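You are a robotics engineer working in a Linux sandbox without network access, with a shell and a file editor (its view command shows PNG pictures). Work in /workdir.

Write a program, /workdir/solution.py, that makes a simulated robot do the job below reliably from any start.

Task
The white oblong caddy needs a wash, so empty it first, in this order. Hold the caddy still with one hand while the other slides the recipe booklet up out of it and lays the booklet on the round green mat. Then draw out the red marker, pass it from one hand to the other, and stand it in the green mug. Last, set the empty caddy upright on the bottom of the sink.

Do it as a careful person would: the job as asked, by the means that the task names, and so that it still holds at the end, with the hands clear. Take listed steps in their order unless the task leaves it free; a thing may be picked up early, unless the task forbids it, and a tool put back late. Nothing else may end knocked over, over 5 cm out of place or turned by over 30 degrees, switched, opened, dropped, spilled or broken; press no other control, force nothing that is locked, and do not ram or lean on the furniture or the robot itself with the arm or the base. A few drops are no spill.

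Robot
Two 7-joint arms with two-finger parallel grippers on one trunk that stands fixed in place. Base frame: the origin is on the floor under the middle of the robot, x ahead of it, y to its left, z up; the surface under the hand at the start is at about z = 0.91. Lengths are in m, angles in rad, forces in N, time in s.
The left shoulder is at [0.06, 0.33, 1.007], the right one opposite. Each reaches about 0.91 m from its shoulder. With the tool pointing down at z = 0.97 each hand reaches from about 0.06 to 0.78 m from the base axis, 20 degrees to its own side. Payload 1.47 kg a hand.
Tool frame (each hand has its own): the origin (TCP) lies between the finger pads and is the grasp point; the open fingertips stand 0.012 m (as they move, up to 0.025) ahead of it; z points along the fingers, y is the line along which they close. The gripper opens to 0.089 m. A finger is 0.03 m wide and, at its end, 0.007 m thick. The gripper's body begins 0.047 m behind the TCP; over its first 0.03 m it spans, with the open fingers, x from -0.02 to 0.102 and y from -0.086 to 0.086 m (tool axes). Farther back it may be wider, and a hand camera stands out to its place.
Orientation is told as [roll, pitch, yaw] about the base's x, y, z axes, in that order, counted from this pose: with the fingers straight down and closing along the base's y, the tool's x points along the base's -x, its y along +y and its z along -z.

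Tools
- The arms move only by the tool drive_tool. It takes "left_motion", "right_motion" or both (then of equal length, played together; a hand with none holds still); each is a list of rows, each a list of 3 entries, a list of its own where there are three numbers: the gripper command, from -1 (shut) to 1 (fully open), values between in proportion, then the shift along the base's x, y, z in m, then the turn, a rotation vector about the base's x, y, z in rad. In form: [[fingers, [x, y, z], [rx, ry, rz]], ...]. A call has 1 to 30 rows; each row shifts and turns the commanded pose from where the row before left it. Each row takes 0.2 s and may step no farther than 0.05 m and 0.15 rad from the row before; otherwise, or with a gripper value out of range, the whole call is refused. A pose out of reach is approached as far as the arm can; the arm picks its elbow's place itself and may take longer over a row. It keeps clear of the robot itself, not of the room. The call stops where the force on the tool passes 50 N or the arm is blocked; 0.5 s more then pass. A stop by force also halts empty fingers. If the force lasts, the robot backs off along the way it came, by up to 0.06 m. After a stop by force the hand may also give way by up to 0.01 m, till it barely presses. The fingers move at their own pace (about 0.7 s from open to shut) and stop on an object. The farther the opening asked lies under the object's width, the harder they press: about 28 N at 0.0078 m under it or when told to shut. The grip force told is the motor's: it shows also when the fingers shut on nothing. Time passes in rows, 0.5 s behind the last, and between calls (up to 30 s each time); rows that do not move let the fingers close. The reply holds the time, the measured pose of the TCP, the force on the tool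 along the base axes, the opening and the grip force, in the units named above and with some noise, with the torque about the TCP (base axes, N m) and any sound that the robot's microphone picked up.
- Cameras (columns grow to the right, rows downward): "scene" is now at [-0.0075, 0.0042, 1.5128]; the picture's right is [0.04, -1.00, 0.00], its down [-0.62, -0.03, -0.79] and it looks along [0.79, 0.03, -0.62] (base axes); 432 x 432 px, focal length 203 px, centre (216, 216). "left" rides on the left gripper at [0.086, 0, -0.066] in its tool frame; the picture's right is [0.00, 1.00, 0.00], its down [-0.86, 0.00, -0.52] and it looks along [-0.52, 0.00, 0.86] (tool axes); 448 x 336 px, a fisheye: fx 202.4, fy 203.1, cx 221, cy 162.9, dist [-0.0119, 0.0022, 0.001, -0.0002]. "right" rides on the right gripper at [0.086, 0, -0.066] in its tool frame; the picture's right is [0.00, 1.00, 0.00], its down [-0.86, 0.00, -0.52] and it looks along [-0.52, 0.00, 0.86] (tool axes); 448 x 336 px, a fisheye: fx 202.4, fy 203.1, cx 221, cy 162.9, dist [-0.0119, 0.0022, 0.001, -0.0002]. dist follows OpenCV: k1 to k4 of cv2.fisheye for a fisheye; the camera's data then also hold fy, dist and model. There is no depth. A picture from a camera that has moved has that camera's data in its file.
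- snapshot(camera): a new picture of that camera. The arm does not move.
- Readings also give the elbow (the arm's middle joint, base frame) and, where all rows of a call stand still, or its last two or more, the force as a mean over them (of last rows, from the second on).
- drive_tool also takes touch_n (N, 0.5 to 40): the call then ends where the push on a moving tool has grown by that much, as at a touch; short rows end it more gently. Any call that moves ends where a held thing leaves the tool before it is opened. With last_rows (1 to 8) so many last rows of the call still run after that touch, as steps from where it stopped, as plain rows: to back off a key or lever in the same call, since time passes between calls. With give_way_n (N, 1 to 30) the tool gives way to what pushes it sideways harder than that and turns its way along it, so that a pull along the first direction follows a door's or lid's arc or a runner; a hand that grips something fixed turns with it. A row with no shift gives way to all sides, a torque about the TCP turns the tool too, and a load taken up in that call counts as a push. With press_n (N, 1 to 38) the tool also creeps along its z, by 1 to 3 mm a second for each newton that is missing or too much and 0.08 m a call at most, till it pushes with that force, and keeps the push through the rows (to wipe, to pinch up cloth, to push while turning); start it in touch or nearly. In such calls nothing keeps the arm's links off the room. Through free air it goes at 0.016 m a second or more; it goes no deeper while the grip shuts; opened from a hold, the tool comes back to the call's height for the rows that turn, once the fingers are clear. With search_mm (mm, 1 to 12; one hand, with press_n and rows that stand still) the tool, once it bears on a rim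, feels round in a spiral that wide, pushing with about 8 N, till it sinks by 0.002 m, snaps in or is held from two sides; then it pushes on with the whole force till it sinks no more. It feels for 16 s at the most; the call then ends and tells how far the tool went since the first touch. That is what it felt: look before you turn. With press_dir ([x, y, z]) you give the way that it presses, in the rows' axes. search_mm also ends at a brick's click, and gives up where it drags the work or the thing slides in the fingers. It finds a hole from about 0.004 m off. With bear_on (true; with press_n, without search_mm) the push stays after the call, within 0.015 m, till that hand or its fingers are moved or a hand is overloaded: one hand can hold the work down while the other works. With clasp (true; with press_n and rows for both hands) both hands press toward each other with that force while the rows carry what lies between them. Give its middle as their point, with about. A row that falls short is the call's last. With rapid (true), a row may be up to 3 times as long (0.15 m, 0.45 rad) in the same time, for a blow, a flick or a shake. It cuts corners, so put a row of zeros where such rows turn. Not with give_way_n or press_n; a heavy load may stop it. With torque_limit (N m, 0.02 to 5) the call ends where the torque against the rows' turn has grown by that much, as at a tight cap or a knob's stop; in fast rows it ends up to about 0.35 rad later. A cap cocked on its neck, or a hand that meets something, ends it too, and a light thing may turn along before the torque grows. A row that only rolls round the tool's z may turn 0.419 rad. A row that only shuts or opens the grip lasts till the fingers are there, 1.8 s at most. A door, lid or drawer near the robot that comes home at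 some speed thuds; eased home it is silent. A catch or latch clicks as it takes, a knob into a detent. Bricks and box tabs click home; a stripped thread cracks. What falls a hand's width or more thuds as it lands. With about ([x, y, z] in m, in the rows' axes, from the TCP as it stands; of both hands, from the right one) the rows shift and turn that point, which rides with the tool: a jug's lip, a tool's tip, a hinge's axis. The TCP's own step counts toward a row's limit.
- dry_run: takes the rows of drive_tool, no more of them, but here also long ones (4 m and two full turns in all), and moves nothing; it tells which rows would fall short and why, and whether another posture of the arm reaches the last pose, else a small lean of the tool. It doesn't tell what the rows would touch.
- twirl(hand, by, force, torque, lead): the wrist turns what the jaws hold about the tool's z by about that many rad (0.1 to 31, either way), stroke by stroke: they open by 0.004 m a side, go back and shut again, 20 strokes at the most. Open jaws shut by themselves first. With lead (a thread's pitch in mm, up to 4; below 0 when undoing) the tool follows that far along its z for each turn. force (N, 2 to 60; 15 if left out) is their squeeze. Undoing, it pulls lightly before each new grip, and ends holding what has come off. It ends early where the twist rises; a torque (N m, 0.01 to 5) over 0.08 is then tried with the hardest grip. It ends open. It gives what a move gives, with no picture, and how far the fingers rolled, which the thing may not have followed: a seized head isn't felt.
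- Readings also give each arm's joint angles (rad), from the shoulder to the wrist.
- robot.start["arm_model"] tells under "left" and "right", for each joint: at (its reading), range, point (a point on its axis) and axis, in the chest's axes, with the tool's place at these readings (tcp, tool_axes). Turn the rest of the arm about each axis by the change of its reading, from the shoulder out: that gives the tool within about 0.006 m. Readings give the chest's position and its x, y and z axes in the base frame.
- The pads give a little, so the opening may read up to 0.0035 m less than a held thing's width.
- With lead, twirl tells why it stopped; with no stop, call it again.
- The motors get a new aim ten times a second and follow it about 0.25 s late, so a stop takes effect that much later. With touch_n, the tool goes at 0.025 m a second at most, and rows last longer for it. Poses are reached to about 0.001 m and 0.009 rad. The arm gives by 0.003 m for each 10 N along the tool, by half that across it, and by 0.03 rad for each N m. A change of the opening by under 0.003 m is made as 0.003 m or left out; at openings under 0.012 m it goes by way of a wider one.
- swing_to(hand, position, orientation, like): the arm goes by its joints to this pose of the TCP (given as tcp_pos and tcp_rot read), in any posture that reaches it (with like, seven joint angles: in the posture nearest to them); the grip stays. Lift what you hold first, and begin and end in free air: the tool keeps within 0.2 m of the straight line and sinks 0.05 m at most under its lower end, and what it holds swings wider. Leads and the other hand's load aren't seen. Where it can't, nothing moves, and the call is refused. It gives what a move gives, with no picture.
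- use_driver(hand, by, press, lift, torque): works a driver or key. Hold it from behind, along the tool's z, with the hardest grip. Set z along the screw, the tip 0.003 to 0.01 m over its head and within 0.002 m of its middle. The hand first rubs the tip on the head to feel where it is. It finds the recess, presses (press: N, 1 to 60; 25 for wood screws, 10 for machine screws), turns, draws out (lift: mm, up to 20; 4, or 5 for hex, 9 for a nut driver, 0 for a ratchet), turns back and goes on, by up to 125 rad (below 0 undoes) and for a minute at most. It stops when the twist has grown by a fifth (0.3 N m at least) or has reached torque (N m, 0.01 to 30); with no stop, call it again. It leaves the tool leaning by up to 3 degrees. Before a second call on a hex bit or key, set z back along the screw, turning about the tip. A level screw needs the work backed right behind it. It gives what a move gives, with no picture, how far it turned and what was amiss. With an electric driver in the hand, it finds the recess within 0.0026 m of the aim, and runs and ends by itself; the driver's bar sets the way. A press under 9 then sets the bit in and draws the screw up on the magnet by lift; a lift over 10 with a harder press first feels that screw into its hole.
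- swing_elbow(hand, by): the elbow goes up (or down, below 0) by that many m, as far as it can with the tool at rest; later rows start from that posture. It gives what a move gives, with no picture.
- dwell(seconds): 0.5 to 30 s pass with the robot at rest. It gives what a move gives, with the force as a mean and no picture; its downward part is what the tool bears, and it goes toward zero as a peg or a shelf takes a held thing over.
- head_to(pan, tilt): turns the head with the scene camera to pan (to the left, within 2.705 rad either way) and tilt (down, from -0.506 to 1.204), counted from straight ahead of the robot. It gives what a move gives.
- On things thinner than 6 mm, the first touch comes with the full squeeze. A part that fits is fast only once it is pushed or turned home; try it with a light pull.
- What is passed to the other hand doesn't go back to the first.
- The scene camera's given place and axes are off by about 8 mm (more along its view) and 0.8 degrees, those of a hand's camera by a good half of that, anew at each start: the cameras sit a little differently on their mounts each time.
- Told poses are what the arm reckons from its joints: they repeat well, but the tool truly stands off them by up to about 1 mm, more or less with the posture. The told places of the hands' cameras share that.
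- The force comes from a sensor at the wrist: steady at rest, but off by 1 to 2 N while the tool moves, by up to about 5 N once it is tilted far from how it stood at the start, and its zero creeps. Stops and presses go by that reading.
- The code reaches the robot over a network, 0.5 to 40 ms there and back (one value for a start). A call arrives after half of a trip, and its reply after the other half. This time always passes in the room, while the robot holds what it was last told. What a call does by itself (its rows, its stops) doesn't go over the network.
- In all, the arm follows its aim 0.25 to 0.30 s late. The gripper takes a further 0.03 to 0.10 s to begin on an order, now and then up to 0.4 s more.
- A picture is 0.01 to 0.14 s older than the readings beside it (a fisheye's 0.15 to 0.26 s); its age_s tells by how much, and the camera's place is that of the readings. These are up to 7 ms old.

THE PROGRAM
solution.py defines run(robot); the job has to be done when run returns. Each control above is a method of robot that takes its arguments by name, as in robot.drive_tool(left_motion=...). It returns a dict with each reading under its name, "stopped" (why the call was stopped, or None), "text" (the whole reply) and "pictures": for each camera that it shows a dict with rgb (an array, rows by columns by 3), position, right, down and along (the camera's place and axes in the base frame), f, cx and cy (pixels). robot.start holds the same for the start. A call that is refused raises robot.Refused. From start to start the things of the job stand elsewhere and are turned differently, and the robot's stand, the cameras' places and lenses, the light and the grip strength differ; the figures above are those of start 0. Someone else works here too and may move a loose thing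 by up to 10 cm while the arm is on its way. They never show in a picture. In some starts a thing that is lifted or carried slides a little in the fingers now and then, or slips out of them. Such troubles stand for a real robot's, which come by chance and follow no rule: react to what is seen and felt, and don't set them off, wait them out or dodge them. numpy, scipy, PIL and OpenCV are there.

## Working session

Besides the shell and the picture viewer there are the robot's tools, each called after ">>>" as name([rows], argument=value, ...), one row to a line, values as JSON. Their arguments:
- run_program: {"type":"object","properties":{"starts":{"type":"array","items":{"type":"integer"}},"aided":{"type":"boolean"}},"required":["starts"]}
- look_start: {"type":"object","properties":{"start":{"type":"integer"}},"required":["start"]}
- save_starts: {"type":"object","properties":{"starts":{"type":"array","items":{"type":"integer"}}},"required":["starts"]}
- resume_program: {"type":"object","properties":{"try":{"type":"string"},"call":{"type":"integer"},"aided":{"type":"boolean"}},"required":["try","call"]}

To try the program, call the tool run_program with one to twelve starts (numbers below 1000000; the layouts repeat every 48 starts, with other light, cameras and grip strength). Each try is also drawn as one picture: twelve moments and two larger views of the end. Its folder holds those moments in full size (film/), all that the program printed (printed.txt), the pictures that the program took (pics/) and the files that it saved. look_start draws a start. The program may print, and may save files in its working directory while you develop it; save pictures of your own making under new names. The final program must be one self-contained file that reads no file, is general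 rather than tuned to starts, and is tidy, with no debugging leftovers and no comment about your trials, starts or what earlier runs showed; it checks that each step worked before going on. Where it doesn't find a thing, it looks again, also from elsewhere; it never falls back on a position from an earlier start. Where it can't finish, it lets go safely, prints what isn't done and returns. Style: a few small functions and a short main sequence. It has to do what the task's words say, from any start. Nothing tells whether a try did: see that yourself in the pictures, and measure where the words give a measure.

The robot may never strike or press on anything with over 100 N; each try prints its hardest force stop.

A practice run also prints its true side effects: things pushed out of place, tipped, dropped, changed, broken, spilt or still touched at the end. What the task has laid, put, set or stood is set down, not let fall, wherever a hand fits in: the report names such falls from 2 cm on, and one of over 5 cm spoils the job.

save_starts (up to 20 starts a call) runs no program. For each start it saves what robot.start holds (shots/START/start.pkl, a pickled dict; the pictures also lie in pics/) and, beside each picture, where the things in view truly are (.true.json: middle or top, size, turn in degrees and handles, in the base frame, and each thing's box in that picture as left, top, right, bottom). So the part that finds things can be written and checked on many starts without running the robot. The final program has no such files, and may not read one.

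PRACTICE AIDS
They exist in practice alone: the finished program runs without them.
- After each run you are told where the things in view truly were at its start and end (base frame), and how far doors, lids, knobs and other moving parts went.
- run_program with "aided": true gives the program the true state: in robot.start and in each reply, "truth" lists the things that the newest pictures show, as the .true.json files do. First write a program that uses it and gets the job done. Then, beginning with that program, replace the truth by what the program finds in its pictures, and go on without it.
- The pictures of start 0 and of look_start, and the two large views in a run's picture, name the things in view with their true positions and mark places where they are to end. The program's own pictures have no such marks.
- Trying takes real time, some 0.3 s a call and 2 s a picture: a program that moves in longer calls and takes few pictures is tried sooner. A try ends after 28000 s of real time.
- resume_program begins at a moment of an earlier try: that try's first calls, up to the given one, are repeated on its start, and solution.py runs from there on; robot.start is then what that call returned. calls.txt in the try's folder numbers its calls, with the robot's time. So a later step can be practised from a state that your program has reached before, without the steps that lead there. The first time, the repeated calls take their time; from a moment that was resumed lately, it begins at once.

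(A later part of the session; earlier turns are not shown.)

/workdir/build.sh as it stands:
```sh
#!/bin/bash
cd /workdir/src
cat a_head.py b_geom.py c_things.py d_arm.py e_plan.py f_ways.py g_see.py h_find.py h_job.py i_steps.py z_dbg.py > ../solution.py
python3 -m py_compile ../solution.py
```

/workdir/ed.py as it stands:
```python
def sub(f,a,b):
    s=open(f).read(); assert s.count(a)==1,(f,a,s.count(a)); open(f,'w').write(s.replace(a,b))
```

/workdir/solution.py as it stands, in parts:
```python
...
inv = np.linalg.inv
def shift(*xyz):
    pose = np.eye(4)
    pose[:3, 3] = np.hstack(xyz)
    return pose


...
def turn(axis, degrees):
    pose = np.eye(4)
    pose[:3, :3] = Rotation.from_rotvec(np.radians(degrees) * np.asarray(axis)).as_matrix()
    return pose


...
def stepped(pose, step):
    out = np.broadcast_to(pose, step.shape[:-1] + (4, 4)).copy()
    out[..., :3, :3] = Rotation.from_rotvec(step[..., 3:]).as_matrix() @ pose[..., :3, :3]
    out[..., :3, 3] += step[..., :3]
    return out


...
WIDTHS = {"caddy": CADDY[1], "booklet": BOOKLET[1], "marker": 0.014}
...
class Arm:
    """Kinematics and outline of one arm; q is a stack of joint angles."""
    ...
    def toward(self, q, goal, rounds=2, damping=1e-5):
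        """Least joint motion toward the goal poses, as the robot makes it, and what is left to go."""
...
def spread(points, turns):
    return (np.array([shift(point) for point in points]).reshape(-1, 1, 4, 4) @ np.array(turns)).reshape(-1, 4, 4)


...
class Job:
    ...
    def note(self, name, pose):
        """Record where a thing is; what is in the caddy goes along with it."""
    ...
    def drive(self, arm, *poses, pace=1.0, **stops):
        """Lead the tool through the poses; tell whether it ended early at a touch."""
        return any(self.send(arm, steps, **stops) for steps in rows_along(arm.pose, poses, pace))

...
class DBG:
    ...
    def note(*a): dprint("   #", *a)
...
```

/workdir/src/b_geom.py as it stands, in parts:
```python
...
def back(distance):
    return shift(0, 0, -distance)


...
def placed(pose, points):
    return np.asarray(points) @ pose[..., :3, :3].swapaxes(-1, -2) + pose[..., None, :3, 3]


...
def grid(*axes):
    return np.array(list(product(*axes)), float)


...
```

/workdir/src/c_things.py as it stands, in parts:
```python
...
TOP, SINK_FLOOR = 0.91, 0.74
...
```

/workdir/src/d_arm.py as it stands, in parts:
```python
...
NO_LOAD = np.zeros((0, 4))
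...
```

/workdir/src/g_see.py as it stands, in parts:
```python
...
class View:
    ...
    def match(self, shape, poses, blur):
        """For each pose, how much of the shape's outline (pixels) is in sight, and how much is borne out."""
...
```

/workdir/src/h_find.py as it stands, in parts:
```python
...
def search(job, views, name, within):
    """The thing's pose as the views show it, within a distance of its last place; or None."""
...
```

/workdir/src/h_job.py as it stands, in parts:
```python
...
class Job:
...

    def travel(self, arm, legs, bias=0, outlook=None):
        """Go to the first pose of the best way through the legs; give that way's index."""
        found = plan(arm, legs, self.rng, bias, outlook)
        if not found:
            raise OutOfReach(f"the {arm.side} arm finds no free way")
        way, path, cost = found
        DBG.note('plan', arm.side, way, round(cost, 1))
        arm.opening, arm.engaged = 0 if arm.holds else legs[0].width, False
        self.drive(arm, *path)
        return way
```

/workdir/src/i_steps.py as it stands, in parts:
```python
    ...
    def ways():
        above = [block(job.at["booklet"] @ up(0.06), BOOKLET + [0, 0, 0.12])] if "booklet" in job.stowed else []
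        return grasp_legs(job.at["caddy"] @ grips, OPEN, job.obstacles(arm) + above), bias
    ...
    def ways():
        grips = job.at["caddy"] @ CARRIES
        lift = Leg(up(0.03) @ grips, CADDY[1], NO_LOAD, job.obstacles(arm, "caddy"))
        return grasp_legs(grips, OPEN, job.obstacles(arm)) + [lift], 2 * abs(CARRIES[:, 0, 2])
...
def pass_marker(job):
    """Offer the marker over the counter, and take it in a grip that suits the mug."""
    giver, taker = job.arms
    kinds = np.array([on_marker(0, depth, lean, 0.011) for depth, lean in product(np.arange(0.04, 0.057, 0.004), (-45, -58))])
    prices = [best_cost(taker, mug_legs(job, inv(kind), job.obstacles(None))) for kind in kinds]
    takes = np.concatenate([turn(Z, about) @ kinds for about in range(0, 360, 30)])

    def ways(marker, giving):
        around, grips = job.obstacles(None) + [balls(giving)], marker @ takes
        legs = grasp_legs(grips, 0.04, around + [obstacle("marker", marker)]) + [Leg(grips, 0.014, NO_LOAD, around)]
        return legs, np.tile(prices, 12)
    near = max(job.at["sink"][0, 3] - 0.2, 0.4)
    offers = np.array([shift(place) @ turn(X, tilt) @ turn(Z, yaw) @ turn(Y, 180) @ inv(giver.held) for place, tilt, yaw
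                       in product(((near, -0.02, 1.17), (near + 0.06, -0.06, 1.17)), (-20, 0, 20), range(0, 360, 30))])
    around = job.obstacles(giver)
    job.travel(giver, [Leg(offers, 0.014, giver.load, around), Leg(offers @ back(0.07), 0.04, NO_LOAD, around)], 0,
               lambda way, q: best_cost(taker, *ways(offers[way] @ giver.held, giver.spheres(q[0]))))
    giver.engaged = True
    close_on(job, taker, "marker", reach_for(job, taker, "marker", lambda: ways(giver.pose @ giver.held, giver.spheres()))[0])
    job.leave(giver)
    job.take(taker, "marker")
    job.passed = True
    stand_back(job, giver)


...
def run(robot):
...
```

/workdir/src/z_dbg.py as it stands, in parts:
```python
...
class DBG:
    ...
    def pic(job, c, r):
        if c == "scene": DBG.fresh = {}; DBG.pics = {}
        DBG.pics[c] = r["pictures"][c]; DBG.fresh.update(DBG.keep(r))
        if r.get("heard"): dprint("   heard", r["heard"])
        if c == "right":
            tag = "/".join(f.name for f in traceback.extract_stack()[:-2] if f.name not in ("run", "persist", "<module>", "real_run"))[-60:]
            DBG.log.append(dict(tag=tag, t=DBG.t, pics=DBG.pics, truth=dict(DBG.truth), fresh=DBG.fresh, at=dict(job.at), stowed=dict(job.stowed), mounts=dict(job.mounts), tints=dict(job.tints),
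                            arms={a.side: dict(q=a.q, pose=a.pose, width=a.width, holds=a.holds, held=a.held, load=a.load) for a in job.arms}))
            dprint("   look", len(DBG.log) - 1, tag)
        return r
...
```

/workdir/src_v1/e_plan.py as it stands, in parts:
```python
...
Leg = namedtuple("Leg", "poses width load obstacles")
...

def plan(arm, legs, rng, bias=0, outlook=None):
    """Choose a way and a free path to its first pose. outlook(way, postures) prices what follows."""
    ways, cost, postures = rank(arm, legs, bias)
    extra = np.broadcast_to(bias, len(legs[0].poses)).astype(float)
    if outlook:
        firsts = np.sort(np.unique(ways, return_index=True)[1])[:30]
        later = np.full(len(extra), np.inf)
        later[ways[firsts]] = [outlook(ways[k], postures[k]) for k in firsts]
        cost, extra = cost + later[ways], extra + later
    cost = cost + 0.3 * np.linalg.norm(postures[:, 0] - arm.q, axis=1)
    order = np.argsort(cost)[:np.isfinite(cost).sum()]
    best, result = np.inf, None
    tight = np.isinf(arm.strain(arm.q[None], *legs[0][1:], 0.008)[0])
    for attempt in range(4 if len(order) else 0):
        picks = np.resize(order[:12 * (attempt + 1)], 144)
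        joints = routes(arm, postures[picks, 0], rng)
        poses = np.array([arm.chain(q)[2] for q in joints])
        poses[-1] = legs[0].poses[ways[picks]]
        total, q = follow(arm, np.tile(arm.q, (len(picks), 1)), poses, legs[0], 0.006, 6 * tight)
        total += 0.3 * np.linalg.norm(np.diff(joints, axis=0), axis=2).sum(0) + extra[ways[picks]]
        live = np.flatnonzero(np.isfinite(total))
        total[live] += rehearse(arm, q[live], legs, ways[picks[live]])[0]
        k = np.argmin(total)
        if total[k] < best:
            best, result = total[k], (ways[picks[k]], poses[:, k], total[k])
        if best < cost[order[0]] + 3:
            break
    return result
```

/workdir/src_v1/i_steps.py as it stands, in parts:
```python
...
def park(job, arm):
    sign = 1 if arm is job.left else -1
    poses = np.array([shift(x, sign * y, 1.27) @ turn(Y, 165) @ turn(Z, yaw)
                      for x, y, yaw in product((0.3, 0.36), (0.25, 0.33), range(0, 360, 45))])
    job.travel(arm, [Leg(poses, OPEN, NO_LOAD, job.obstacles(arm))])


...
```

>>> run_program(starts=[2,5,9,21], aided=true)

```text
start 2: the program ran to its end; ended at 259 s after 105 calls; force stops 0; side effects: none; picture: runs/010_start2/film.png
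truly, at the start (base frame, m): white recipe caddy middle [0.422, -0.107, 0.957], turned -106.0 degrees; recipe booklet middle [0.448, -0.102, 1.017], turned -106.0 degrees; green trivet top [0.424, -0.3, 0.916], turned 90.0 degrees; mug top [0.836, -0.025, 0.917], turned -70.0 degrees; sink bowl inside top [0.652, 0.375, 0.74], turned -90.0 degrees; marker cap middle [0.392, -0.158, 1.012], turned -106.0 degrees; silicone trivet middle [0.424, -0.3, 0.913], turned 90.0 degrees
truly, at the end (base frame, m): white recipe caddy middle [0.602, 0.294, 0.787], turned -75.0 degrees; recipe booklet middle [0.429, -0.309, 0.919], turned 55.0 degrees; green trivet top [0.424, -0.3, 0.916], turned 90.0 degrees; mug top [0.836, -0.025, 0.917], turned -70.0 degrees; sink bowl inside top [0.652, 0.375, 0.74], turned -90.0 degrees; silicone trivet middle [0.424, -0.3, 0.913], turned 90.0 degrees
truly, parts that move: sink counter cupboard door turns from 0 (shut) to 94 (open) degrees: 0 at the start, 0 to 0 on the way, 0 at the end; tap lever turns from 0 (shut) to 40 (open) degrees: -0 at the start, -0 to -0 on the way, -0 at the end; tap spout turns from 0 (shut) to 60 (open) degrees: 0 at the start, 0 to 0 on the way, 0 at the end; right sink counter sink cupboard door turns from 0 (shut) to 94 (open) degrees: 0 at the start, 0 to 0 on the way, 0 at the end

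start 5: the program ran to its end; ended at 243 s after 107 calls; force stops 0; side effects: none; picture: runs/010_start5/film.png
truly, at the start (base frame, m): white recipe caddy middle [0.397, -0.026, 0.957], turned -58.0 degrees; recipe booklet middle [0.411, -0.003, 1.017], turned -58.0 degrees; green trivet top [0.402, -0.25, 0.916], turned 90.0 degrees; red marker middle [0.398, -0.056, 0.962], turned -58.0 degrees; sink bowl inside top [0.602, 0.425, 0.74], turned -90.0 degrees; marker cap middle [0.415, -0.083, 1.012], turned -58.0 degrees; silicone trivet middle [0.402, -0.25, 0.913], turned 90.0 degrees; mug middle [0.617, -0.022, 0.957], turned 113.0 degrees
truly, at the end (base frame, m): white recipe caddy middle [0.551, 0.342, 0.787], turned -15.0 degrees; recipe booklet middle [0.387, -0.238, 0.919], turned -138.0 degrees; green trivet top [0.402, -0.25, 0.916], turned 90.0 degrees; red marker middle [0.628, -0.023, 0.967], turned -59.0 degrees; sink bowl inside top [0.602, 0.425, 0.74], turned -90.0 degrees; silicone trivet middle [0.402, -0.25, 0.913], turned 90.0 degrees
truly, parts that move: tap spout turns from 0 (shut) to 60 (open) degrees: 0 at the start, 0 to 0 on the way, 0 at the end; tap lever turns from 0 (shut) to 40 (open) degrees: -0 at the start, -0 to -0 on the way, -0 at the end

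start 9: the program ran to its end; ended at 299 s after 123 calls; force stops 0; side effects: none; picture: runs/010_start9/film.png
truly, at the start (base frame, m): white recipe caddy middle [0.557, 0.035, 0.959], turned -41.0 degrees; recipe booklet middle [0.564, 0.06, 1.019], turned -41.0 degrees; green trivet top [0.403, -0.3, 0.916], turned 90.0 degrees; mug top [0.768, 0.035, 0.917], turned 66.0 degrees; sink bowl inside top [0.652, 0.375, 0.74], turned -90.0 degrees; marker cap middle [0.591, -0.015, 1.012], turned -40.0 degrees; silicone trivet middle [0.403, -0.3, 0.913], turned 90.0 degrees
truly, at the end (base frame, m): white recipe caddy middle [0.601, 0.294, 0.787], turned -1.0 degrees; recipe booklet middle [0.397, -0.281, 0.919], turned 172.0 degrees; green trivet top [0.403, -0.3, 0.916], turned 90.0 degrees; mug top [0.768, 0.035, 0.917], turned 66.0 degrees; sink bowl inside top [0.652, 0.375, 0.74], turned -90.0 degrees; silicone trivet middle [0.403, -0.3, 0.913], turned 90.0 degrees
truly, parts that move: tap spout turns from 0 (shut) to 60 (open) degrees: 0 at the start, 0 to 0 on the way, 0 at the end; tap lever turns from 0 (shut) to 40 (open) degrees: -0 at the start, -0 to -0 on the way, -0 at the end; right sink counter sink cupboard door turns from 0 (shut) to 94 (open) degrees: 0 at the start, 0 to 0 on the way, 0 at the end
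Trying again: the left arm finds no free way

start 21: the program ran to its end; ended at 299 s after 129 calls; force stops 0; side effects: none; picture: runs/010_start21/film.png
truly, at the start (base frame, m): white recipe caddy middle [0.402, -0.118, 0.957], turned -7.0 degrees; recipe booklet middle [0.393, -0.093, 1.017], turned -7.0 degrees; green trivet top [0.357, -0.3, 0.916], turned 90.0 degrees; red marker middle [0.426, -0.136, 0.962], turned -7.0 degrees; mug top [0.645, -0.154, 0.917], turned -39.0 degrees; sink bowl inside top [0.602, 0.375, 0.74], turned -90.0 degrees; marker cap middle [0.458, -0.14, 1.012], turned -7.0 degrees; silicone trivet middle [0.357, -0.3, 0.913], turned 90.0 degrees; mug middle [0.659, -0.165, 0.957], turned -39.0 degrees
truly, at the end (base frame, m): white recipe caddy middle [0.558, 0.29, 0.787], turned 165.0 degrees; recipe booklet middle [0.36, -0.287, 0.919], turned 0.0 degrees; green trivet top [0.357, -0.3, 0.916], turned 90.0 degrees; red marker middle [0.649, -0.143, 0.966], turned -53.0 degrees; mug top [0.645, -0.154, 0.917], turned -39.0 degrees; sink bowl inside top [0.602, 0.375, 0.74], turned -90.0 degrees; silicone trivet middle [0.357, -0.3, 0.913], turned 90.0 degrees; tap spout middle [0.759, 0.375, 1.182], turned to 0.0 degrees (shut 0.0, open 60.0); marker cap middle [0.656, -0.122, 1.021], turned -53.0 degrees
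truly, parts that move: tap spout turns from 0 (shut) to 60 (open) degrees: 0 at the start, 0 to 0 on the way, 0 at the end; tap lever turns from 0 (shut) to 40 (open) degrees: -0 at the start, -0 to -0 on the way, -0 at the end
Trying again: the caddy slipped out of the left hand
```

```bash
cd /workdir; cut -c1-170 runs/010_start21/dbg.txt | grep -v '# check'; grep -h real runs/010*/dbg.txt
```

```text
   # plan left 17 0.6
   5.3 l n=11  p=[0.3618, 0.2357, 1.288] w=0.0888 F=[-0.1, 0.1, -0.3] q=[0.4, -0.5, -0.4, 1.7, 0.5, 1.7, -2.4]  
   # plan right 2 0.5
   8.5 r n=7  p=[0.3136, -0.2216, 1.3069] w=0.0888 F=[0.3, -0.1, 0.1] q=[1.6, -0.7, -0.5, 1.5, -0.4, 2.0, -2.3]  
   look 0 _run_module_as_main/_run_code/survey
   # mount [ 1.4 -7.4  0.6  0.   0.   0. ]
   # mount [-1.4 -1.2 -2.3  0.   0.   0. ]
   look 1 _run_module_as_main/_run_code/survey
   found sink 0.14 482:0.50 [0.601 0.37  0.91 ] err [-1. -5.]
   found caddy 0.14 390:0.34 [ 0.399 -0.121  0.91 ] err [-3. -3.  0.  1.]
   found mat 0.14 309:0.70 [ 0.356 -0.304  0.91 ] err [-1. -4.]
   found mug 0.14 160:0.48 [ 0.643 -0.155  0.91 ] err [-2. -1.]
   # mount [  9.8   9.4 -13.1  -0.5   1.2   1.9]
   # plan left 50 7.4
  35.7 l n=18  p=[0.3007, -0.1105, 1.0429] w=0.0888 F=[0.5, 0.1, 0.7] q=[0.5, -0.2, 0.7, 2.1, -0.5, 1.0, -1.8]  
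   look 2 ooklet_to_mat/hold_caddy/grip_caddy_end/reach_for/look_again
   found caddy 0.14 762:0.54 761:0.54 [ 0.401 -0.12   0.91 ] err [-1. -2.  0. -0.]
   # reach caddy 0.004 [2.8643468]
  40.9 l n=2  p=[0.304, -0.1081, 1.0448] w=0.0888 F=[0.5, 0.0, 1.0] q=[0.5, -0.2, 0.7, 2.1, -0.5, 0.9, -1.8]  
  44.1 l n=4 {'touch_n': 6} p=[0.3395, -0.1124, 0.9893] w=0.0888 F=[0.4, 0.2, 1.1] q=[0.5, -0.0, 0.7, 2.1, -0.7, 0.8, -1.7]  
  45.8 l n=1  p=[0.3395, -0.112, 0.9895] w=0.0584 F=[0.5, -0.3, 1.2] q=[0.5, -0.0, 0.7, 2.1, -0.7, 0.8, -1.7]  
   # plan right 15 1.9
  52.6 r n=20  p=[0.314, -0.1341, 1.2967] w=0.08 F=[0.4, -0.3, 0.4] q=[1.1, -0.4, -0.2, 1.4, -0.3, 2.0, -0.7]  
  57.2 r n=20  p=[0.3952, -0.0741, 1.1727] w=0.08 F=[0.1, -0.1, 0.2] q=[0.9, -0.0, -0.1, 1.5, -0.1, 1.8, 0.8]  
   look 3 n/_run_code/booklet_to_mat/draw_booklet/reach_for/look_again
   found mug 0.14 20:0.18 20:0.18 [ 0.643 -0.155  0.91 ] err [-2. -1.]
   found booklet 0.14 112:0.51 19:0.19 113:0.51 [ 0.392 -0.096  1.017] err [-1. -2.  0.  2.]
   # reach booklet 0.0013 [0.66842381]
  61.2 r n=2  p=[0.3938, -0.0732, 1.1728] w=0.08 F=[0.3, -0.1, 0.0] q=[0.9, -0.0, -0.1, 1.5, -0.1, 1.8, 0.8]  
  64.4 r n=4 {'touch_n': 6} p=[0.393, -0.0847, 1.1075] w=0.08 F=[0.1, 0.0, 0.1] q=[0.8, -0.1, -0.1, 1.8, -0.1, 1.6, 0.8]  
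  65.8 r n=1  p=[0.3929, -0.0842, 1.1077] w=0.006 F=[0.4, -0.2, 0.4] q=[0.8, -0.1, -0.1, 1.7, -0.1, 1.6, 0.8]  
  68.7 r n=12  p=[0.3923, -0.0885, 1.2292] w=0.006 F=[0.4, 0.3, -0.6] q=[0.8, -0.0, -0.1, 1.3, -0.1, 1.9, 0.8]  
   # plan right 27 10.2
  74.7 r n=20  p=[0.3553, -0.336, 1.1042] w=0.006 F=[0.3, 0.1, -0.7] q=[0.5, -0.7, -0.8, 2.2, 0.3, 1.5, -0.1]  
   look 4 in/_run_code/booklet_to_mat/lay_booklet/reach_for/look_again
   found mat 0.14 510:0.75 509:0.75 [ 0.36  -0.298  0.91 ] err [3. 2.]
   # reach mat 0.0074 [8.67515801]
  77.0 r n=2  p=[0.3593, -0.3297, 1.1057] w=0.006 F=[0.5, 0.3, -0.6] q=[0.5, -0.7, -0.8, 2.2, 0.3, 1.5, -0.1]  
  78.8 r n=4 {'touch_n': 5} p=[0.3593, -0.3296, 1.0749] w=0.006 F=[0.5, 0.2, -0.7] q=[0.5, -0.7, -0.8, 2.3, 0.3, 1.5, -0.2]  
  81.4 r n=16 {'touch_n': 3} p=[0.3596, -0.3302, 1.0509] w=0.006 F=[0.3, 0.1, -0.1] q=[0.5, -0.7, -0.8, 2.4, 0.3, 1.4, -0.2] STOP stopped in row 11 (right hand): the forc
   # short of floor -0.0042
   look 5 module_as_main/_run_code/booklet_to_mat/lay_booklet/set_down
  82.9 r n=1  p=[0.3596, -0.3301, 1.0509] w=0.0421 F=[0.5, 0.2, -0.2] q=[0.5, -0.7, -0.8, 2.4, 0.3, 1.4, -0.2]  
  86.0 r n=13  p=[0.3591, -0.3704, 0.9568] w=0.0421 F=[0.5, 0.0, -0.2] q=[0.6, -0.6, -1.0, 2.5, 0.2, 1.3, -0.4]  
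  88.8 r n=11  p=[0.3591, -0.4122, 0.9573] w=0.0421 F=[0.7, 0.3, -0.2] q=[0.6, -0.5, -1.2, 2.4, 0.2, 1.4, -0.5]  
  90.1 r n=4  p=[0.3591, -0.4118, 1.0176] w=0.0421 F=[0.5, 0.0, -0.1] q=[0.5, -0.6, -1.1, 2.3, 0.2, 1.5, -0.4]  
   # plan right 19 0.9
  95.1 r n=16  p=[0.3909, -0.3253, 1.1584] w=0.0888 F=[0.5, -0.1, -0.1] q=[0.9, -0.7, -0.8, 2.0, 0.0, 1.6, -1.1]  
  98.8 r n=16  p=[0.362, -0.2477, 1.2879] w=0.0888 F=[0.6, 0.0, -0.1] q=[1.3, -0.9, -0.6, 1.7, -0.2, 1.7, -1.8]  
  99.8 l n=1  p=[0.3395, -0.112, 0.9895] w=0.0828 F=[0.6, -0.1, 1.1] q=[0.5, -0.0, 0.7, 2.1, -0.7, 0.8, -1.7]  
 101.7 l n=7  p=[0.3004, -0.1069, 1.047] w=0.0828 F=[0.5, 0.1, 1.1] q=[0.5, -0.2, 0.7, 2.1, -0.5, 1.0, -1.8]  
   # plan left 1 1.0
 107.1 l n=18  p=[0.3077, 0.2375, 1.2954] w=0.0888 F=[-0.1, 0.4, 0.1] q=[0.6, -0.8, -0.3, 1.9, 0.3, 1.7, -2.3]  
   look 6 _run_module_as_main/_run_code/booklet_to_mat/look_again
   found booklet 0.14 509:1.12 581:1.07 [ 0.358 -0.29   0.919] err [-2. -3.  0. -2.]
   # booklet off [-0.002  0.009  0.009]
   # plan left 5 3.5
 113.5 l n=17  p=[0.4415, -0.1394, 1.0864] w=0.0449 F=[0.3, 0.1, 0.5] q=[0.7, 0.2, 0.3, 1.5, -0.4, 1.2, -2.1]  
   look 7 ain/_run_code/marker_to_mug/pick_marker/reach_for/look_again
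   found marker 0.14 447:1.12 349:1.17 449:1.11 [ 0.468 -0.144  1.033] err [-4. -0.  2.  1.]
   # reach marker 0.0026 [2.50680584]
 116.0 l n=2  p=[0.4389, -0.1407, 1.0875] w=0.0449 F=[0.3, 0.1, 0.7] q=[0.7, 0.2, 0.3, 1.5, -0.4, 1.2, -2.1]  
 118.6 l n=3 {'touch_n': 6} p=[0.4591, -0.1422, 1.0401] w=0.0449 F=[0.4, 0.0, 1.0] q=[0.7, 0.3, 0.3, 1.6, -0.4, 1.0, -2.1]  
 119.8 l n=1  p=[0.459, -0.1423, 1.0403] w=0.0147 F=[0.3, -0.1, 1.0] q=[0.7, 0.3, 0.3, 1.6, -0.4, 1.0, -2.1]  
 122.7 l n=12  p=[0.5263, -0.1521, 1.1519] w=0.0147 F=[0.5, -0.1, 0.7] q=[0.8, 0.6, 0.3, 0.9, -0.4, 1.5, -2.3]  
   # plan left 60 14.5
 140.9 l n=10  p=[0.4502, -0.0599, 1.1709] w=0.0147 F=[0.9, -0.2, 1.7] q=[0.9, 0.0, 0.2, 1.8, -1.0, 1.3, -1.9]  
   # plan right 86 16.8
 148.2 r n=24  p=[0.4471, -0.1696, 1.3602] w=0.04 F=[0.5, 0.3, 0.1] q=[1.0, -0.2, -0.8, 1.2, 0.4, 1.7, -0.2]  
 153.6 r n=24  p=[0.4883, -0.1032, 1.1557] w=0.04 F=[0.0, 0.6, 0.1] q=[0.9, 0.3, -1.0, 1.6, 1.2, 2.0, 0.9]  
   look 8 ain/_run_code/marker_to_mug/pass_marker/reach_for/look_again
   # reach marker 0.0012 [5.6464543]
 154.9 r n=2  p=[0.4886, -0.1045, 1.1559] w=0.04 F=[0.1, 0.6, 0.0] q=[0.9, 0.2, -1.0, 1.6, 1.2, 2.0, 0.9]  
 158.1 r n=4 {'touch_n': 6} p=[0.4659, -0.0512, 1.1265] w=0.04 F=[0.0, 0.7, 0.0] q=[1.0, 0.2, -0.9, 1.8, 1.1, 1.8, 0.9]  
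 159.2 r n=1  p=[0.4664, -0.0509, 1.1266] w=0.0147 F=[2.2, 2.1, 0.4] q=[1.0, 0.2, -0.9, 1.8, 1.1, 1.8, 0.9]  
 160.4 l n=1  p=[0.4524, -0.0579, 1.1726] w=0.04 F=[1.6, 2.0, 3.7] q=[0.9, 0.0, 0.2, 1.8, -1.0, 1.3, -1.9]  
 162.3 l n=7  p=[0.3928, -0.0755, 1.2088] w=0.04 F=[1.0, -0.6, 1.7] q=[1.0, -0.0, 0.3, 1.7, -1.0, 1.5, -1.9]  
   # plan left 1 0.9
 168.1 l n=19  p=[0.3079, 0.2383, 1.2946] w=0.0888 F=[-0.3, 0.1, -0.3] q=[0.9, -0.9, -0.4, 1.9, 0.1, 1.6, -2.1]  
   # plan right 15 7.4
 172.7 r n=12  p=[0.629, -0.2047, 1.1401] w=0.0145 F=[0.6, 0.3, 0.4] q=[0.9, 0.4, -1.1, 1.5, 1.0, 1.5, 1.5]  
   look 9 in/_run_code/marker_to_mug/stand_marker/reach_for/look_again
   found mug 0.14 266:0.47 266:0.47 [ 0.646 -0.158  0.91 ] err [ 1. -4.]
   # reach mug 0.0048 [6.98304909]
 175.4 r n=2  p=[0.6332, -0.2079, 1.1405] w=0.0145 F=[0.6, 0.2, 0.0] q=[0.8, 0.4, -1.1, 1.4, 1.0, 1.5, 1.5]  
 176.6 r n=3  p=[0.6446, -0.162, 1.1228] w=0.0145 F=[0.7, 0.0, 0.1] q=[0.9, 0.4, -1.1, 1.5, 1.1, 1.5, 1.6]  
 181.0 r n=8 {'touch_n': 5} p=[0.6451, -0.1608, 1.0281] w=0.0145 F=[0.6, 0.1, 0.0] q=[0.9, 0.5, -1.1, 1.7, 1.1, 1.3, 1.4]  
 183.5 r n=17 {'touch_n': 3} p=[0.6453, -0.1609, 1.0084] w=0.0145 F=[0.6, 0.1, 0.8] q=[0.9, 0.5, -1.1, 1.7, 1.2, 1.3, 1.4] STOP stopped in row 10 (right hand): the force 
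   # short of floor 0.0004
   look 10 module_as_main/_run_code/marker_to_mug/stand_marker/set_down
 184.9 r n=1  p=[0.6453, -0.161, 1.0083] w=0.0223 F=[0.7, 0.2, 0.2] q=[0.9, 0.5, -1.1, 1.7, 1.2, 1.3, 1.4]  
 186.9 r n=7  p=[0.6341, -0.205, 1.0623] w=0.0223 F=[0.8, 0.2, 0.0] q=[0.9, 0.4, -1.1, 1.6, 1.1, 1.4, 1.4]  
   # plan right 24 1.1
 193.2 r n=21  p=[0.3265, -0.2402, 1.2895] w=0.0888 F=[0.6, -0.6, 0.3] q=[0.5, -0.8, 0.1, 1.9, -0.4, 1.6, 2.2]  
   look 11 _run_module_as_main/_run_code/marker_to_mug
   # red over mug 2.986841
   # plan left 6 2.1
   MOVED white recipe caddy [0.402, -0.119, 0.957] -7.0 -> [0.471, -0.092, 0.957] -5.0
 198.8 l n=17  p=[0.4004, -0.1198, 1.0497] w=0.0888 F=[0.0, -0.2, 0.5] q=[1.2, 0.3, -0.3, 1.4, 0.1, 1.4, -2.4]  
   MOVED white recipe caddy [0.471, -0.092, 0.957] -5.0 -> [0.477, -0.09, 0.957] -5.0
   MOVED white recipe caddy [0.477, -0.09, 0.957] -5.0 -> [0.489, -0.085, 0.957] -5.0
   look 12 main/_run_code/caddy_to_sink/lift_caddy/reach_for/look_again
   found caddy 0.14 300:0.32 298:0.32 [ 0.456 -0.101  0.91 ] err [-33. -16.   0.  -2.]
   # reach caddy 0.0906 [inf]
   # plan left 7 1.8
 204.2 l n=4  p=[0.4559, -0.1011, 1.0501] w=0.0888 F=[0.1, -0.6, 0.4] q=[1.1, 0.4, -0.4, 1.3, 0.2, 1.5, -2.5]  
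   look 13 main/_run_code/caddy_to_sink/lift_caddy/reach_for/look_again
   found caddy 0.14 475:0.40 475:0.40 [ 0.49  -0.088  0.91 ] err [ 1. -3.  0.  1.]
   # reach caddy 0.0366 [1.44807097]
   # plan left 7 1.9
 210.0 l n=3  p=[0.4905, -0.0882, 1.0498] w=0.0888 F=[0.1, -0.4, 0.2] q=[1.0, 0.5, -0.4, 1.2, 0.2, 1.5, -2.5]  
   look 14 main/_run_code/caddy_to_sink/lift_caddy/reach_for/look_again
   found caddy 0.14 649:0.42 647:0.42 [ 0.488 -0.087  0.91 ] err [-1. -2.  0. -0.]
   # reach caddy 0.0026 [1.44362752]
 214.4 l n=2  p=[0.4883, -0.087, 1.0502] w=0.0888 F=[0.1, -0.4, 0.1] q=[1.0, 0.5, -0.4, 1.2, 0.2, 1.5, -2.6]  
 217.6 l n=4 {'touch_n': 6} p=[0.4885, -0.0865, 0.9847] w=0.0888 F=[0.1, -0.5, 0.3] q=[1.0, 0.5, -0.4, 1.4, 0.2, 1.3, -2.6]  
 219.3 l n=1  p=[0.4887, -0.0867, 0.9851] w=0.058 F=[-0.2, -0.1, 0.1] q=[1.0, 0.5, -0.4, 1.4, 0.2, 1.3, -2.6]  
 220.7 l n=4  p=[0.4882, -0.087, 1.0153] w=0.058 F=[0.0, 0.0, -2.3] q=[1.0, 0.4, -0.4, 1.3, 0.2, 1.4, -2.5]  
   # plan left 105 2.7
 226.2 l n=19  p=[0.399, -0.0384, 1.0733] w=0.0 F=[0.2, -0.3, 0.0] q=[1.1, 0.1, -0.4, 1.6, 0.1, 1.5, -2.1] STOP stopped in row 7 (left hand): the held thing left the tool
   # TROUBLE the caddy slipped out of the left hand
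 227.1 l n=1  p=[0.3989, -0.0386, 1.0734] w=0.0248 F=[0.0, -0.4, 0.2] q=[1.1, 0.1, -0.4, 1.6, 0.1, 1.5, -2.1]  
 229.1 l n=7  p=[0.4021, -0.0387, 1.1434] w=0.0248 F=[0.1, -0.3, -0.1] q=[1.1, 0.2, -0.3, 1.3, 0.1, 1.7, -2.1]  
   # plan left 17 0.7
 233.6 l n=12  p=[0.362, 0.2367, 1.2883] w=0.0888 F=[-0.1, 0.1, 0.0] q=[0.9, -0.7, -0.6, 1.8, 0.2, 1.6, -2.2]  
   # plan right 24 0.3
 236.4 r n=2  p=[0.3268, -0.2406, 1.2899] w=0.0888 F=[0.7, -0.7, 0.2] q=[0.5, -0.8, 0.1, 1.9, -0.4, 1.6, 2.1]  
   look 15 _run_module_as_main/_run_code/regroup
   found caddy 0.14 292:0.35 -92:0.08 [ 0.439 -0.079  0.91 ] err [-0. -4.  0. -0.]
   found mat 0.14 174:0.45 173:0.45 [ 0.36  -0.305  0.91 ] err [ 3. -5.]
   found mug 0.14 158:0.44 158:0.44 [ 0.647 -0.16   0.91 ] err [ 2. -6.]
   found booklet 0.14 534:0.98 532:0.97 [ 0.362 -0.294  0.918] err [ 2. -7. -1. -2.]
   found marker 0.14 -47:0.15 223:1.16 189:1.15 [ 0.657 -0.119  1.046] err [-2. -6.  3.  1.]
   # plan left 6 1.8
 250.9 l n=16  p=[0.4391, -0.0795, 1.0492] w=0.0888 F=[0.1, -0.6, 0.5] q=[1.1, 0.3, -0.3, 1.5, 0.1, 1.4, -2.4]  
   look 16 main/_run_code/caddy_to_sink/lift_caddy/reach_for/look_again
   found caddy 0.14 616:0.41 621:0.42 [ 0.44  -0.077  0.91 ] err [ 1. -2.  0. -1.]
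   # reach caddy 0.0033 [1.1735178]
 253.9 l n=2  p=[0.4397, -0.0762, 1.0508] w=0.0888 F=[0.1, -0.4, 0.4] q=[1.1, 0.3, -0.3, 1.5, 0.1, 1.4, -2.4]  
 257.9 l n=4 {'touch_n': 6} p=[0.4401, -0.0769, 0.9851] w=0.0888 F=[0.0, -0.8, 0.3] q=[1.1, 0.3, -0.4, 1.6, 0.1, 1.2, -2.4]  
 259.5 l n=1  p=[0.4411, -0.0767, 0.9853] w=0.058 F=[-0.2, -0.2, 2.3] q=[1.1, 0.3, -0.4, 1.6, 0.1, 1.2, -2.4]  
 261.0 l n=4  p=[0.4391, -0.0769, 1.0147] w=0.058 F=[-0.1, -0.4, -3.9] q=[1.1, 0.3, -0.4, 1.6, 0.1, 1.3, -2.4]  
   # plan left 99 2.3
 269.0 l n=18  p=[0.5228, 0.0982, 1.0583] w=0.058 F=[0.2, -0.5, -3.8] q=[1.0, 0.1, -0.6, 1.7, 0.1, 1.3, -1.3]  
 273.1 l n=18  p=[0.5548, 0.2903, 1.025] w=0.058 F=[0.1, -0.4, -3.7] q=[0.9, 0.1, -0.9, 1.8, 0.1, 1.3, -0.2]  
 281.4 l n=14 {'touch_n': 5} p=[0.5559, 0.2899, 0.8351] w=0.058 F=[-0.1, -0.6, -3.8] q=[0.8, 0.4, -0.8, 2.1, 0.4, 0.8, -0.4]  
 283.9 l n=16 {'touch_n': 3} p=[0.5554, 0.2899, 0.8152] w=0.058 F=[-0.5, 0.1, -2.3] q=[0.8, 0.4, -0.7, 2.1, 0.4, 0.8, -0.5] STOP stopped in row 10 (left hand): the force 
   # short of floor -0.0001
   look 17 _run_module_as_main/_run_code/caddy_to_sink/set_down
 285.8 l n=1  p=[0.5553, 0.2899, 0.8152] w=0.0796 F=[0.1, -0.6, 0.5] q=[0.8, 0.4, -0.7, 2.1, 0.4, 0.8, -0.5]  
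 288.9 l n=13  p=[0.5556, 0.2902, 1.0248] w=0.0796 F=[0.2, -0.4, 0.4] q=[0.9, 0.1, -0.8, 1.8, 0.1, 1.3, -0.2]  
   look 18 _run_module_as_main/_run_code/caddy_to_sink/locate
   found caddy 0.14 100:0.18 101:0.18 [0.561 0.291 0.74 ] err [ 3.  1. -0.  0.]
   # plan left 17 1.1
 299.3 l n=29  p=[0.3619, 0.2359, 1.288] w=0.0883 F=[-0.4, 0.0, 0.0] q=[1.4, -1.0, -0.6, 1.8, -0.2, 1.6, -1.8]  
real 334.2821445465088 cpu 111.719005481
real 283.676481962204 cpu 85.559103747
real 334.2821445465088 cpu 111.719005481
real 284.59246301651 cpu 87.306573445
real 353.2835304737091 cpu 116.409554849
```

View /workdir/runs/010_start21/film.png

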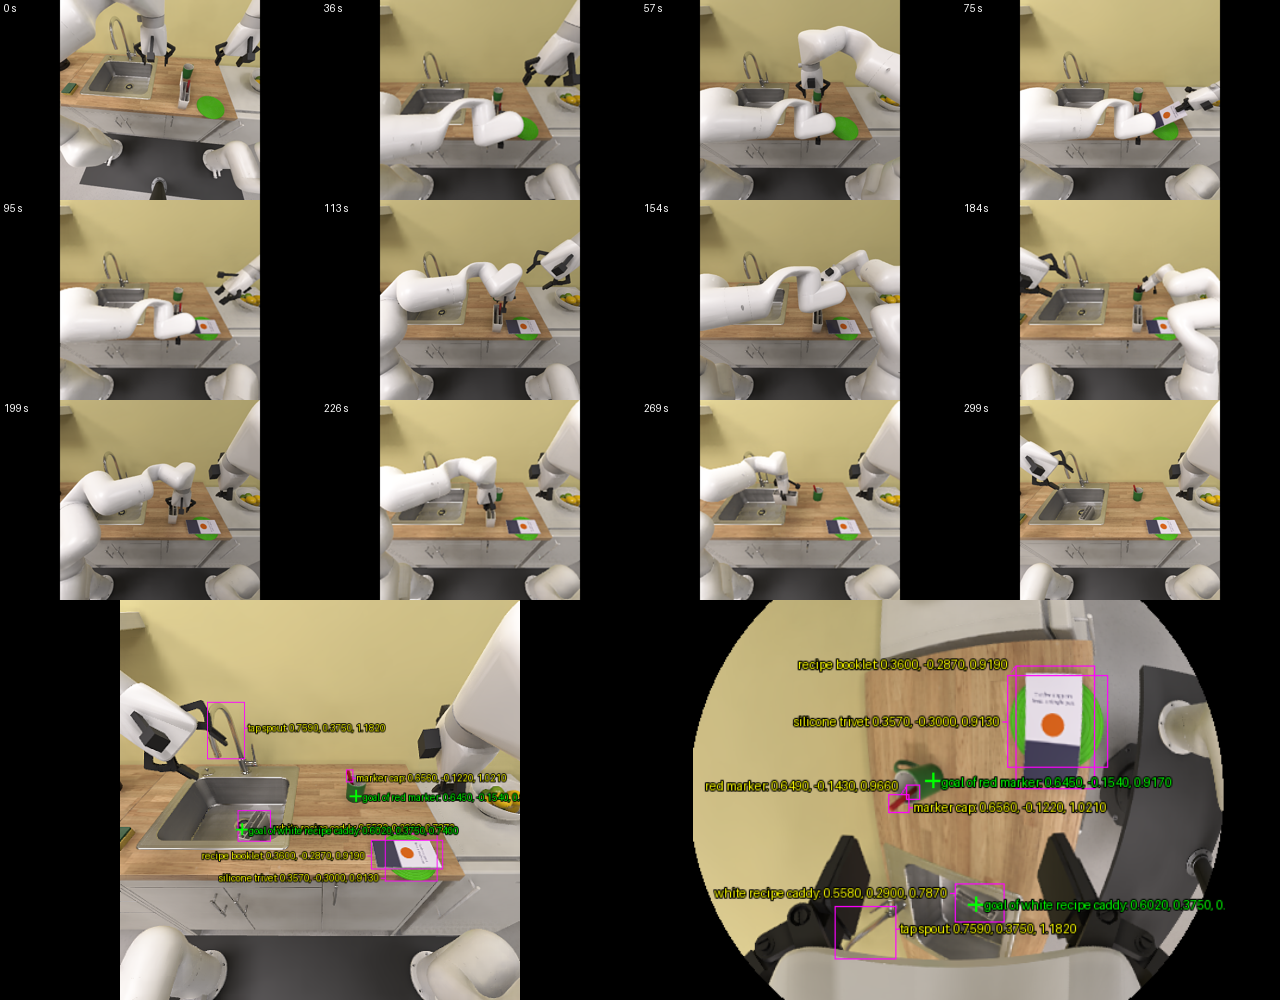

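```bash
cd /workdir && python3 - <<'E'
from ed import sub
sub('src/e_plan.py','''def plan(arm, legs, rng, bias=0, outlook=None):
    """Choose a way and a free path to its first pose. outlook(way, postures) prices what follows."""
''','''def plan(arm, legs, rng, bias, outlook, risk):
    """Choose a way and a free path to its first pose.

    outlook(way, postures) prices what is to follow a way, and risk(poses) prices paths.
    """
''')
sub('src/e_plan.py','''.sum(0) + extra[ways[picks]]
''','''.sum(0) + extra[ways[picks]] + risk(poses)
''')
sub('src/h_job.py','''    def travel(self, arm, legs, bias=0, outlook=None):
        """Go to the first pose of the best way through the legs; give that way's index."""
        found = plan(arm, legs, self.rng, bias, outlook)
''','''    def risk(self, arm, poses):
        """Cost of carrying along paths: best low, well over the counter and, for the caddy, upright."""
        if not arm.holds:
            return 0
        load = placed(poses, arm.load[:, :3])
        outside = np.maximum(self.at["sink"][0, 3] - 0.24 - load[..., 0].mean(-1), 0)
        tilt = (1 - (poses @ arm.held)[..., 2, 2]) * (arm.holds == "caddy")
        return (25 * np.maximum(load[..., 2].min(-1) - TOP - 0.05, 0) + 100 * outside + 100 * tilt).mean(0)

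    def travel(self, arm, legs, bias=0, outlook=None):
        """Go to the first pose of the best way through the legs; give that way's index."""
        found = plan(arm, legs, self.rng, bias, outlook, lambda poses: self.risk(arm, poses))
''')
sub('src/i_steps.py','''((near, -0.02, 1.17), (near + 0.06, -0.06, 1.17)), (-20, 0, 20), range(0, 360, 30))])''',
'''grid((near, near + 0.08), (0, -0.08), (1.11, 1.17)), (-20, 0, 20), range(0, 360, 30))])''')
sub('src/i_steps.py','''Leg(offers @ back(0.07), 0.04, NO_LOAD, around)], 0,
''','''Leg(offers @ back(0.07), 0.04, NO_LOAD, around)], 0,
''')
sub('src/z_dbg.py','not in ("run", "persist", "<module>", "real_run")','not in ("run", "persist", "<module>", "real_run", "_run_module_as_main", "_run_code", "reach_for", "look_again")')
E
./build.sh
cat > summ.py <<'E'
import sys,glob,re,numpy as np
for d in sorted(sum((glob.glob('runs/'+a+'*') for a in sys.argv[1:]),[]),key=lambda s:(s[:8],int(s.split('start')[1]))):
    out=[];plans=[];sh=[];last='';prev='';lk=''
    for l in open(d+'/dbg.txt'):
        w=l.split()
        if not w: continue
        if w[0]=='look': lk=w[1]
        if w[0]=='#' and w[1]=='plan' and float(w[4])>9: plans.append(w[2][0]+str(round(float(w[4]))))
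        if 'short of floor' in l: sh.append(round(float(w[-1])*1000))
        if 'TROUBLE' in l: out.append(f"L{lk} TROUBLE "+' '.join(w[2:])[:70]+'  <'+last[:120]+'>')
        if w[0]=='MOVED' and prev!='MOVED': out.append(f"L{lk} "+l.strip()[:110])
        if 'booklet off' in l: sh.append('off%.0f'%(1000*np.hypot(*[float(x) for x in re.findall(r'-?\d\.\d*',l)[:2]])))
        if 'red over' in l: sh.append('red%.1f'%float(w[-1]))
        if w[0]=='found' and 'err [' in l:
            e=[abs(float(x)) for x in re.findall(r'-?\d+\.',l.split('err')[1])]
            if max(e)>9: out.append(f"L{lk} "+l.strip())
        if re.match(r'\d+\.\d',w[0]):
            last=l.strip();F=np.linalg.norm(eval(re.search(r'F=(\[.*?\])',l)[1]))
            if F>9 or 'thud' in l or 'click' in l: out.append(f"L{lk} "+re.sub(r'q=\[.*?\]','',l.strip())[:150])
        if w[0]=='heard' or 'Error' in l: out.append(f"L{lk} "+l.strip())
        if w[0]!='look': prev=w[0] if w[0]=='MOVED' else ''
    print(d[5:],'plans',*plans,'|',*sh)
    for o in out[:14]: print('    ',o)
E
python3 summ.py 010
```

```text
010_start2 plans r10 l18 r19 r14 | -7 off11 2 red2.4 0
010_start5 plans r9 l14 r16 | -4 off22 1 red2.9 8
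     L11 MOVED white recipe caddy [0.397, -0.027, 0.957] -58.0 -> [0.491, -0.042, 0.957] -55.0
010_start9 plans l13 r10 l15 r16 r9 | 1 off24 4 red2.8 0
     L1 TROUBLE the left arm finds no free way  <8.9 r n=11  p=[0.3621, -0.2471, 1.2876] w=0.0888 F=[0.3, -1.3, 0.8] q=[0.5, -0.6, -0.4, 1.7, 0.4, 1.7, -2.3]>
010_start21 plans r10 l14 r17 | -4 off9 0 red3.0 0
     L11 MOVED white recipe caddy [0.402, -0.119, 0.957] -7.0 -> [0.471, -0.092, 0.957] -5.0
     L11 MOVED white recipe caddy [0.471, -0.092, 0.957] -5.0 -> [0.477, -0.09, 0.957] -5.0
     L12 found caddy 0.14 300:0.32 298:0.32 [ 0.456 -0.101  0.91 ] err [-33. -16.   0.  -2.]
     L14 TROUBLE the caddy slipped out of the left hand  <226.2 l n=19  p=[0.399, -0.0384, 1.0733] w=0.0 F=[0.2, -0.3, 0.0] q=[1.1, 0.1, -0.4, 1.6, 0.1, 1.5, -2.1] STOP stopped i>
```

```bash
cd /workdir && python3 - <<'E'
from ed import sub
sub('src/i_steps.py','''    offers = np.array([shift(place) @ turn(X, tilt) @ turn(Z, yaw) @ turn(Y, 180) @ inv(giver.held) for place, tilt, yaw
                       in product(grid((near, near + 0.08), (0, -0.08), (1.11, 1.17)), (-20, 0, 20), range(0, 360, 30))])
''','''    places = (near, 0, 1.11), (near + 0.08, -0.05, 1.11), (near + 0.03, -0.02, 1.17)
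    offers = spread(places, [turn(X, tilt) @ turn(Z, yaw) @ turn(Y, 180) @ inv(giver.held)
                             for tilt, yaw in product((-20, 0, 20), range(0, 360, 30))])
''')
E
./build.sh
cat > fake.py <<'E'
import pickle,sys,time,numpy as np
import solution as S
ALL=pickle.load(open('all.pkl','rb'))
class Fake:
    class Refused(Exception): pass
    def __init__(s,n):
        s.start=pickle.load(open(f'shots/{n}/start.pkl','rb')); T=dict(ALL[n]); c=T['white recipe caddy']
        if 'mug' not in T and 'mug_goal' not in T: T['mug_goal']=dict(name='mug',top=[c['centre'][0]+0.22,c['centre'][1]-0.02,0.917])
        s.T=T; s.r=dict(s.start); s.A={h:S.Arm(h,s.start) for h in ('left','right')}; s.t=0; s.w={}
    def head_to(s,pan,tilt): return dict(s.r)
    def drive_tool(s,touch_n=None,**k):
        for key,rows in k.items():
            if not key.endswith('motion'): continue
            h=key.split('_')[0];A=s.A[h];assert len(rows)<=30
            for g,d,w in rows:
                assert np.linalg.norm(d)<=0.05 and np.linalg.norm(w)<=0.15,(d,w)
                for _ in range(2):
                    A.pose=S.stepped(A.pose,np.r_[d,w]/2); q,m=A.toward(A.q[None],A.pose[None],3); A.q=q[0]
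                    if m[0]>0.003 or (A.q<A.limits[:,0]).any() or (A.q>A.limits[:,1]).any(): print('!!LIMIT',h,A.q,m)
            s.t+=0.2*len(rows)+0.5
            s.r.update({h+'_joint angles':A.q.tolist(),h+'_tcp_pos':A.pose[:3,3].round(4).tolist(),h+'_width':(g+1)/2*0.089 or s.w[h],'time':s.t,'stopped':None,
              h+'_tcp_rot':S.Rotation.from_matrix(A.pose[:3,:3]*[-1,1,-1]).as_euler('xyz').tolist()})
        return dict(s.r)
def tp(T,name):
    if name=='caddy': c=T['white recipe caddy']; return S.shift(c['centre'][:2],0.91)@S.turn(S.Z,c['yaw'])
    if name=='mat': return S.shift(T['green trivet_goal']['top'][:2],0.91)
    if name=='sink': return S.shift(T['sink bowl inside_goal']['top'][:2],0.91)
    if 'mug_goal' in T: return S.shift(T['mug_goal']['top'][:2],0.91)
    m=T['mug'];a=np.radians(m['yaw']);return S.shift(np.array(m['centre'][:2])-0.018*np.array([np.cos(a),np.sin(a)]),0.91)
def survey(job):
    for a in job.arms: S.park(job,a)
    for n in ('sink','caddy','mat','mug'): job.note(n,tp(job.robot.T,n))
    job.unexplored=[]
S.survey=survey;S.look=lambda job:[];S.locate=S.notice_changes=S.measure_in_hand=lambda *a:None;S.showing=lambda *a:[1]
oc=S.close_on
def close_on(job,arm,name,grip):
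    job.robot.w[arm.side]=S.WIDTHS[name];oc(job,arm,name,grip)
    if name=='marker' and arm is job.right: print('   # passz',round((job.left.pose@job.left.held)[2,3],2) if job.left.holds else 0)
S.close_on=close_on
S.set_down=lambda job,arm,name,standing:job.drive(arm,standing)
on=S.DBG.note
class V:
    def colour_at(s,c,p): return np.zeros((2,1))
S.look=lambda job:[V()]
if __name__=='__main__':
    for n in map(int,sys.argv[1:]):
        S.DBG.truth={};S.DBG.console=True;S.DBG.end=lambda job:None;t=time.time();print('=== start',n)
        S.run(Fake(n));print('took',round(time.time()-t,1),'sim',round(S.DBG.t),flush=True)
E
cat > sum.sh <<'E'
cat "$@" | awk '/=== start/{printf "\n%s:",$3} /# plan/{if($5>4)printf " %s%d",substr($3,1,1),$5} /LIMIT/{printf " LIMIT"} /passz/{printf " z%s",$3} /# slide/{printf " [slide %s %d]",$3,$4} /TROUBLE/{printf " [T:%s %s]",$4,$6} /Not done|Error/{printf " [%s]",$0} /took/{printf " (%d,%s)",$2,$4}' | sort -n; echo
E
export OMP_NUM_THREADS=1 OPENBLAS_NUM_THREADS=1
(python3 fake.py $(seq 0 2 46) > f0.txt 2>&1 &  python3 fake.py $(seq 1 2 47) > f1.txt 2>&1; wait); bash sum.sh f0.txt f1.txt
```

```text
Still running in the background as job /tmp/bash_jobs.1000/c910e43dee41 (pid 3539).
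```

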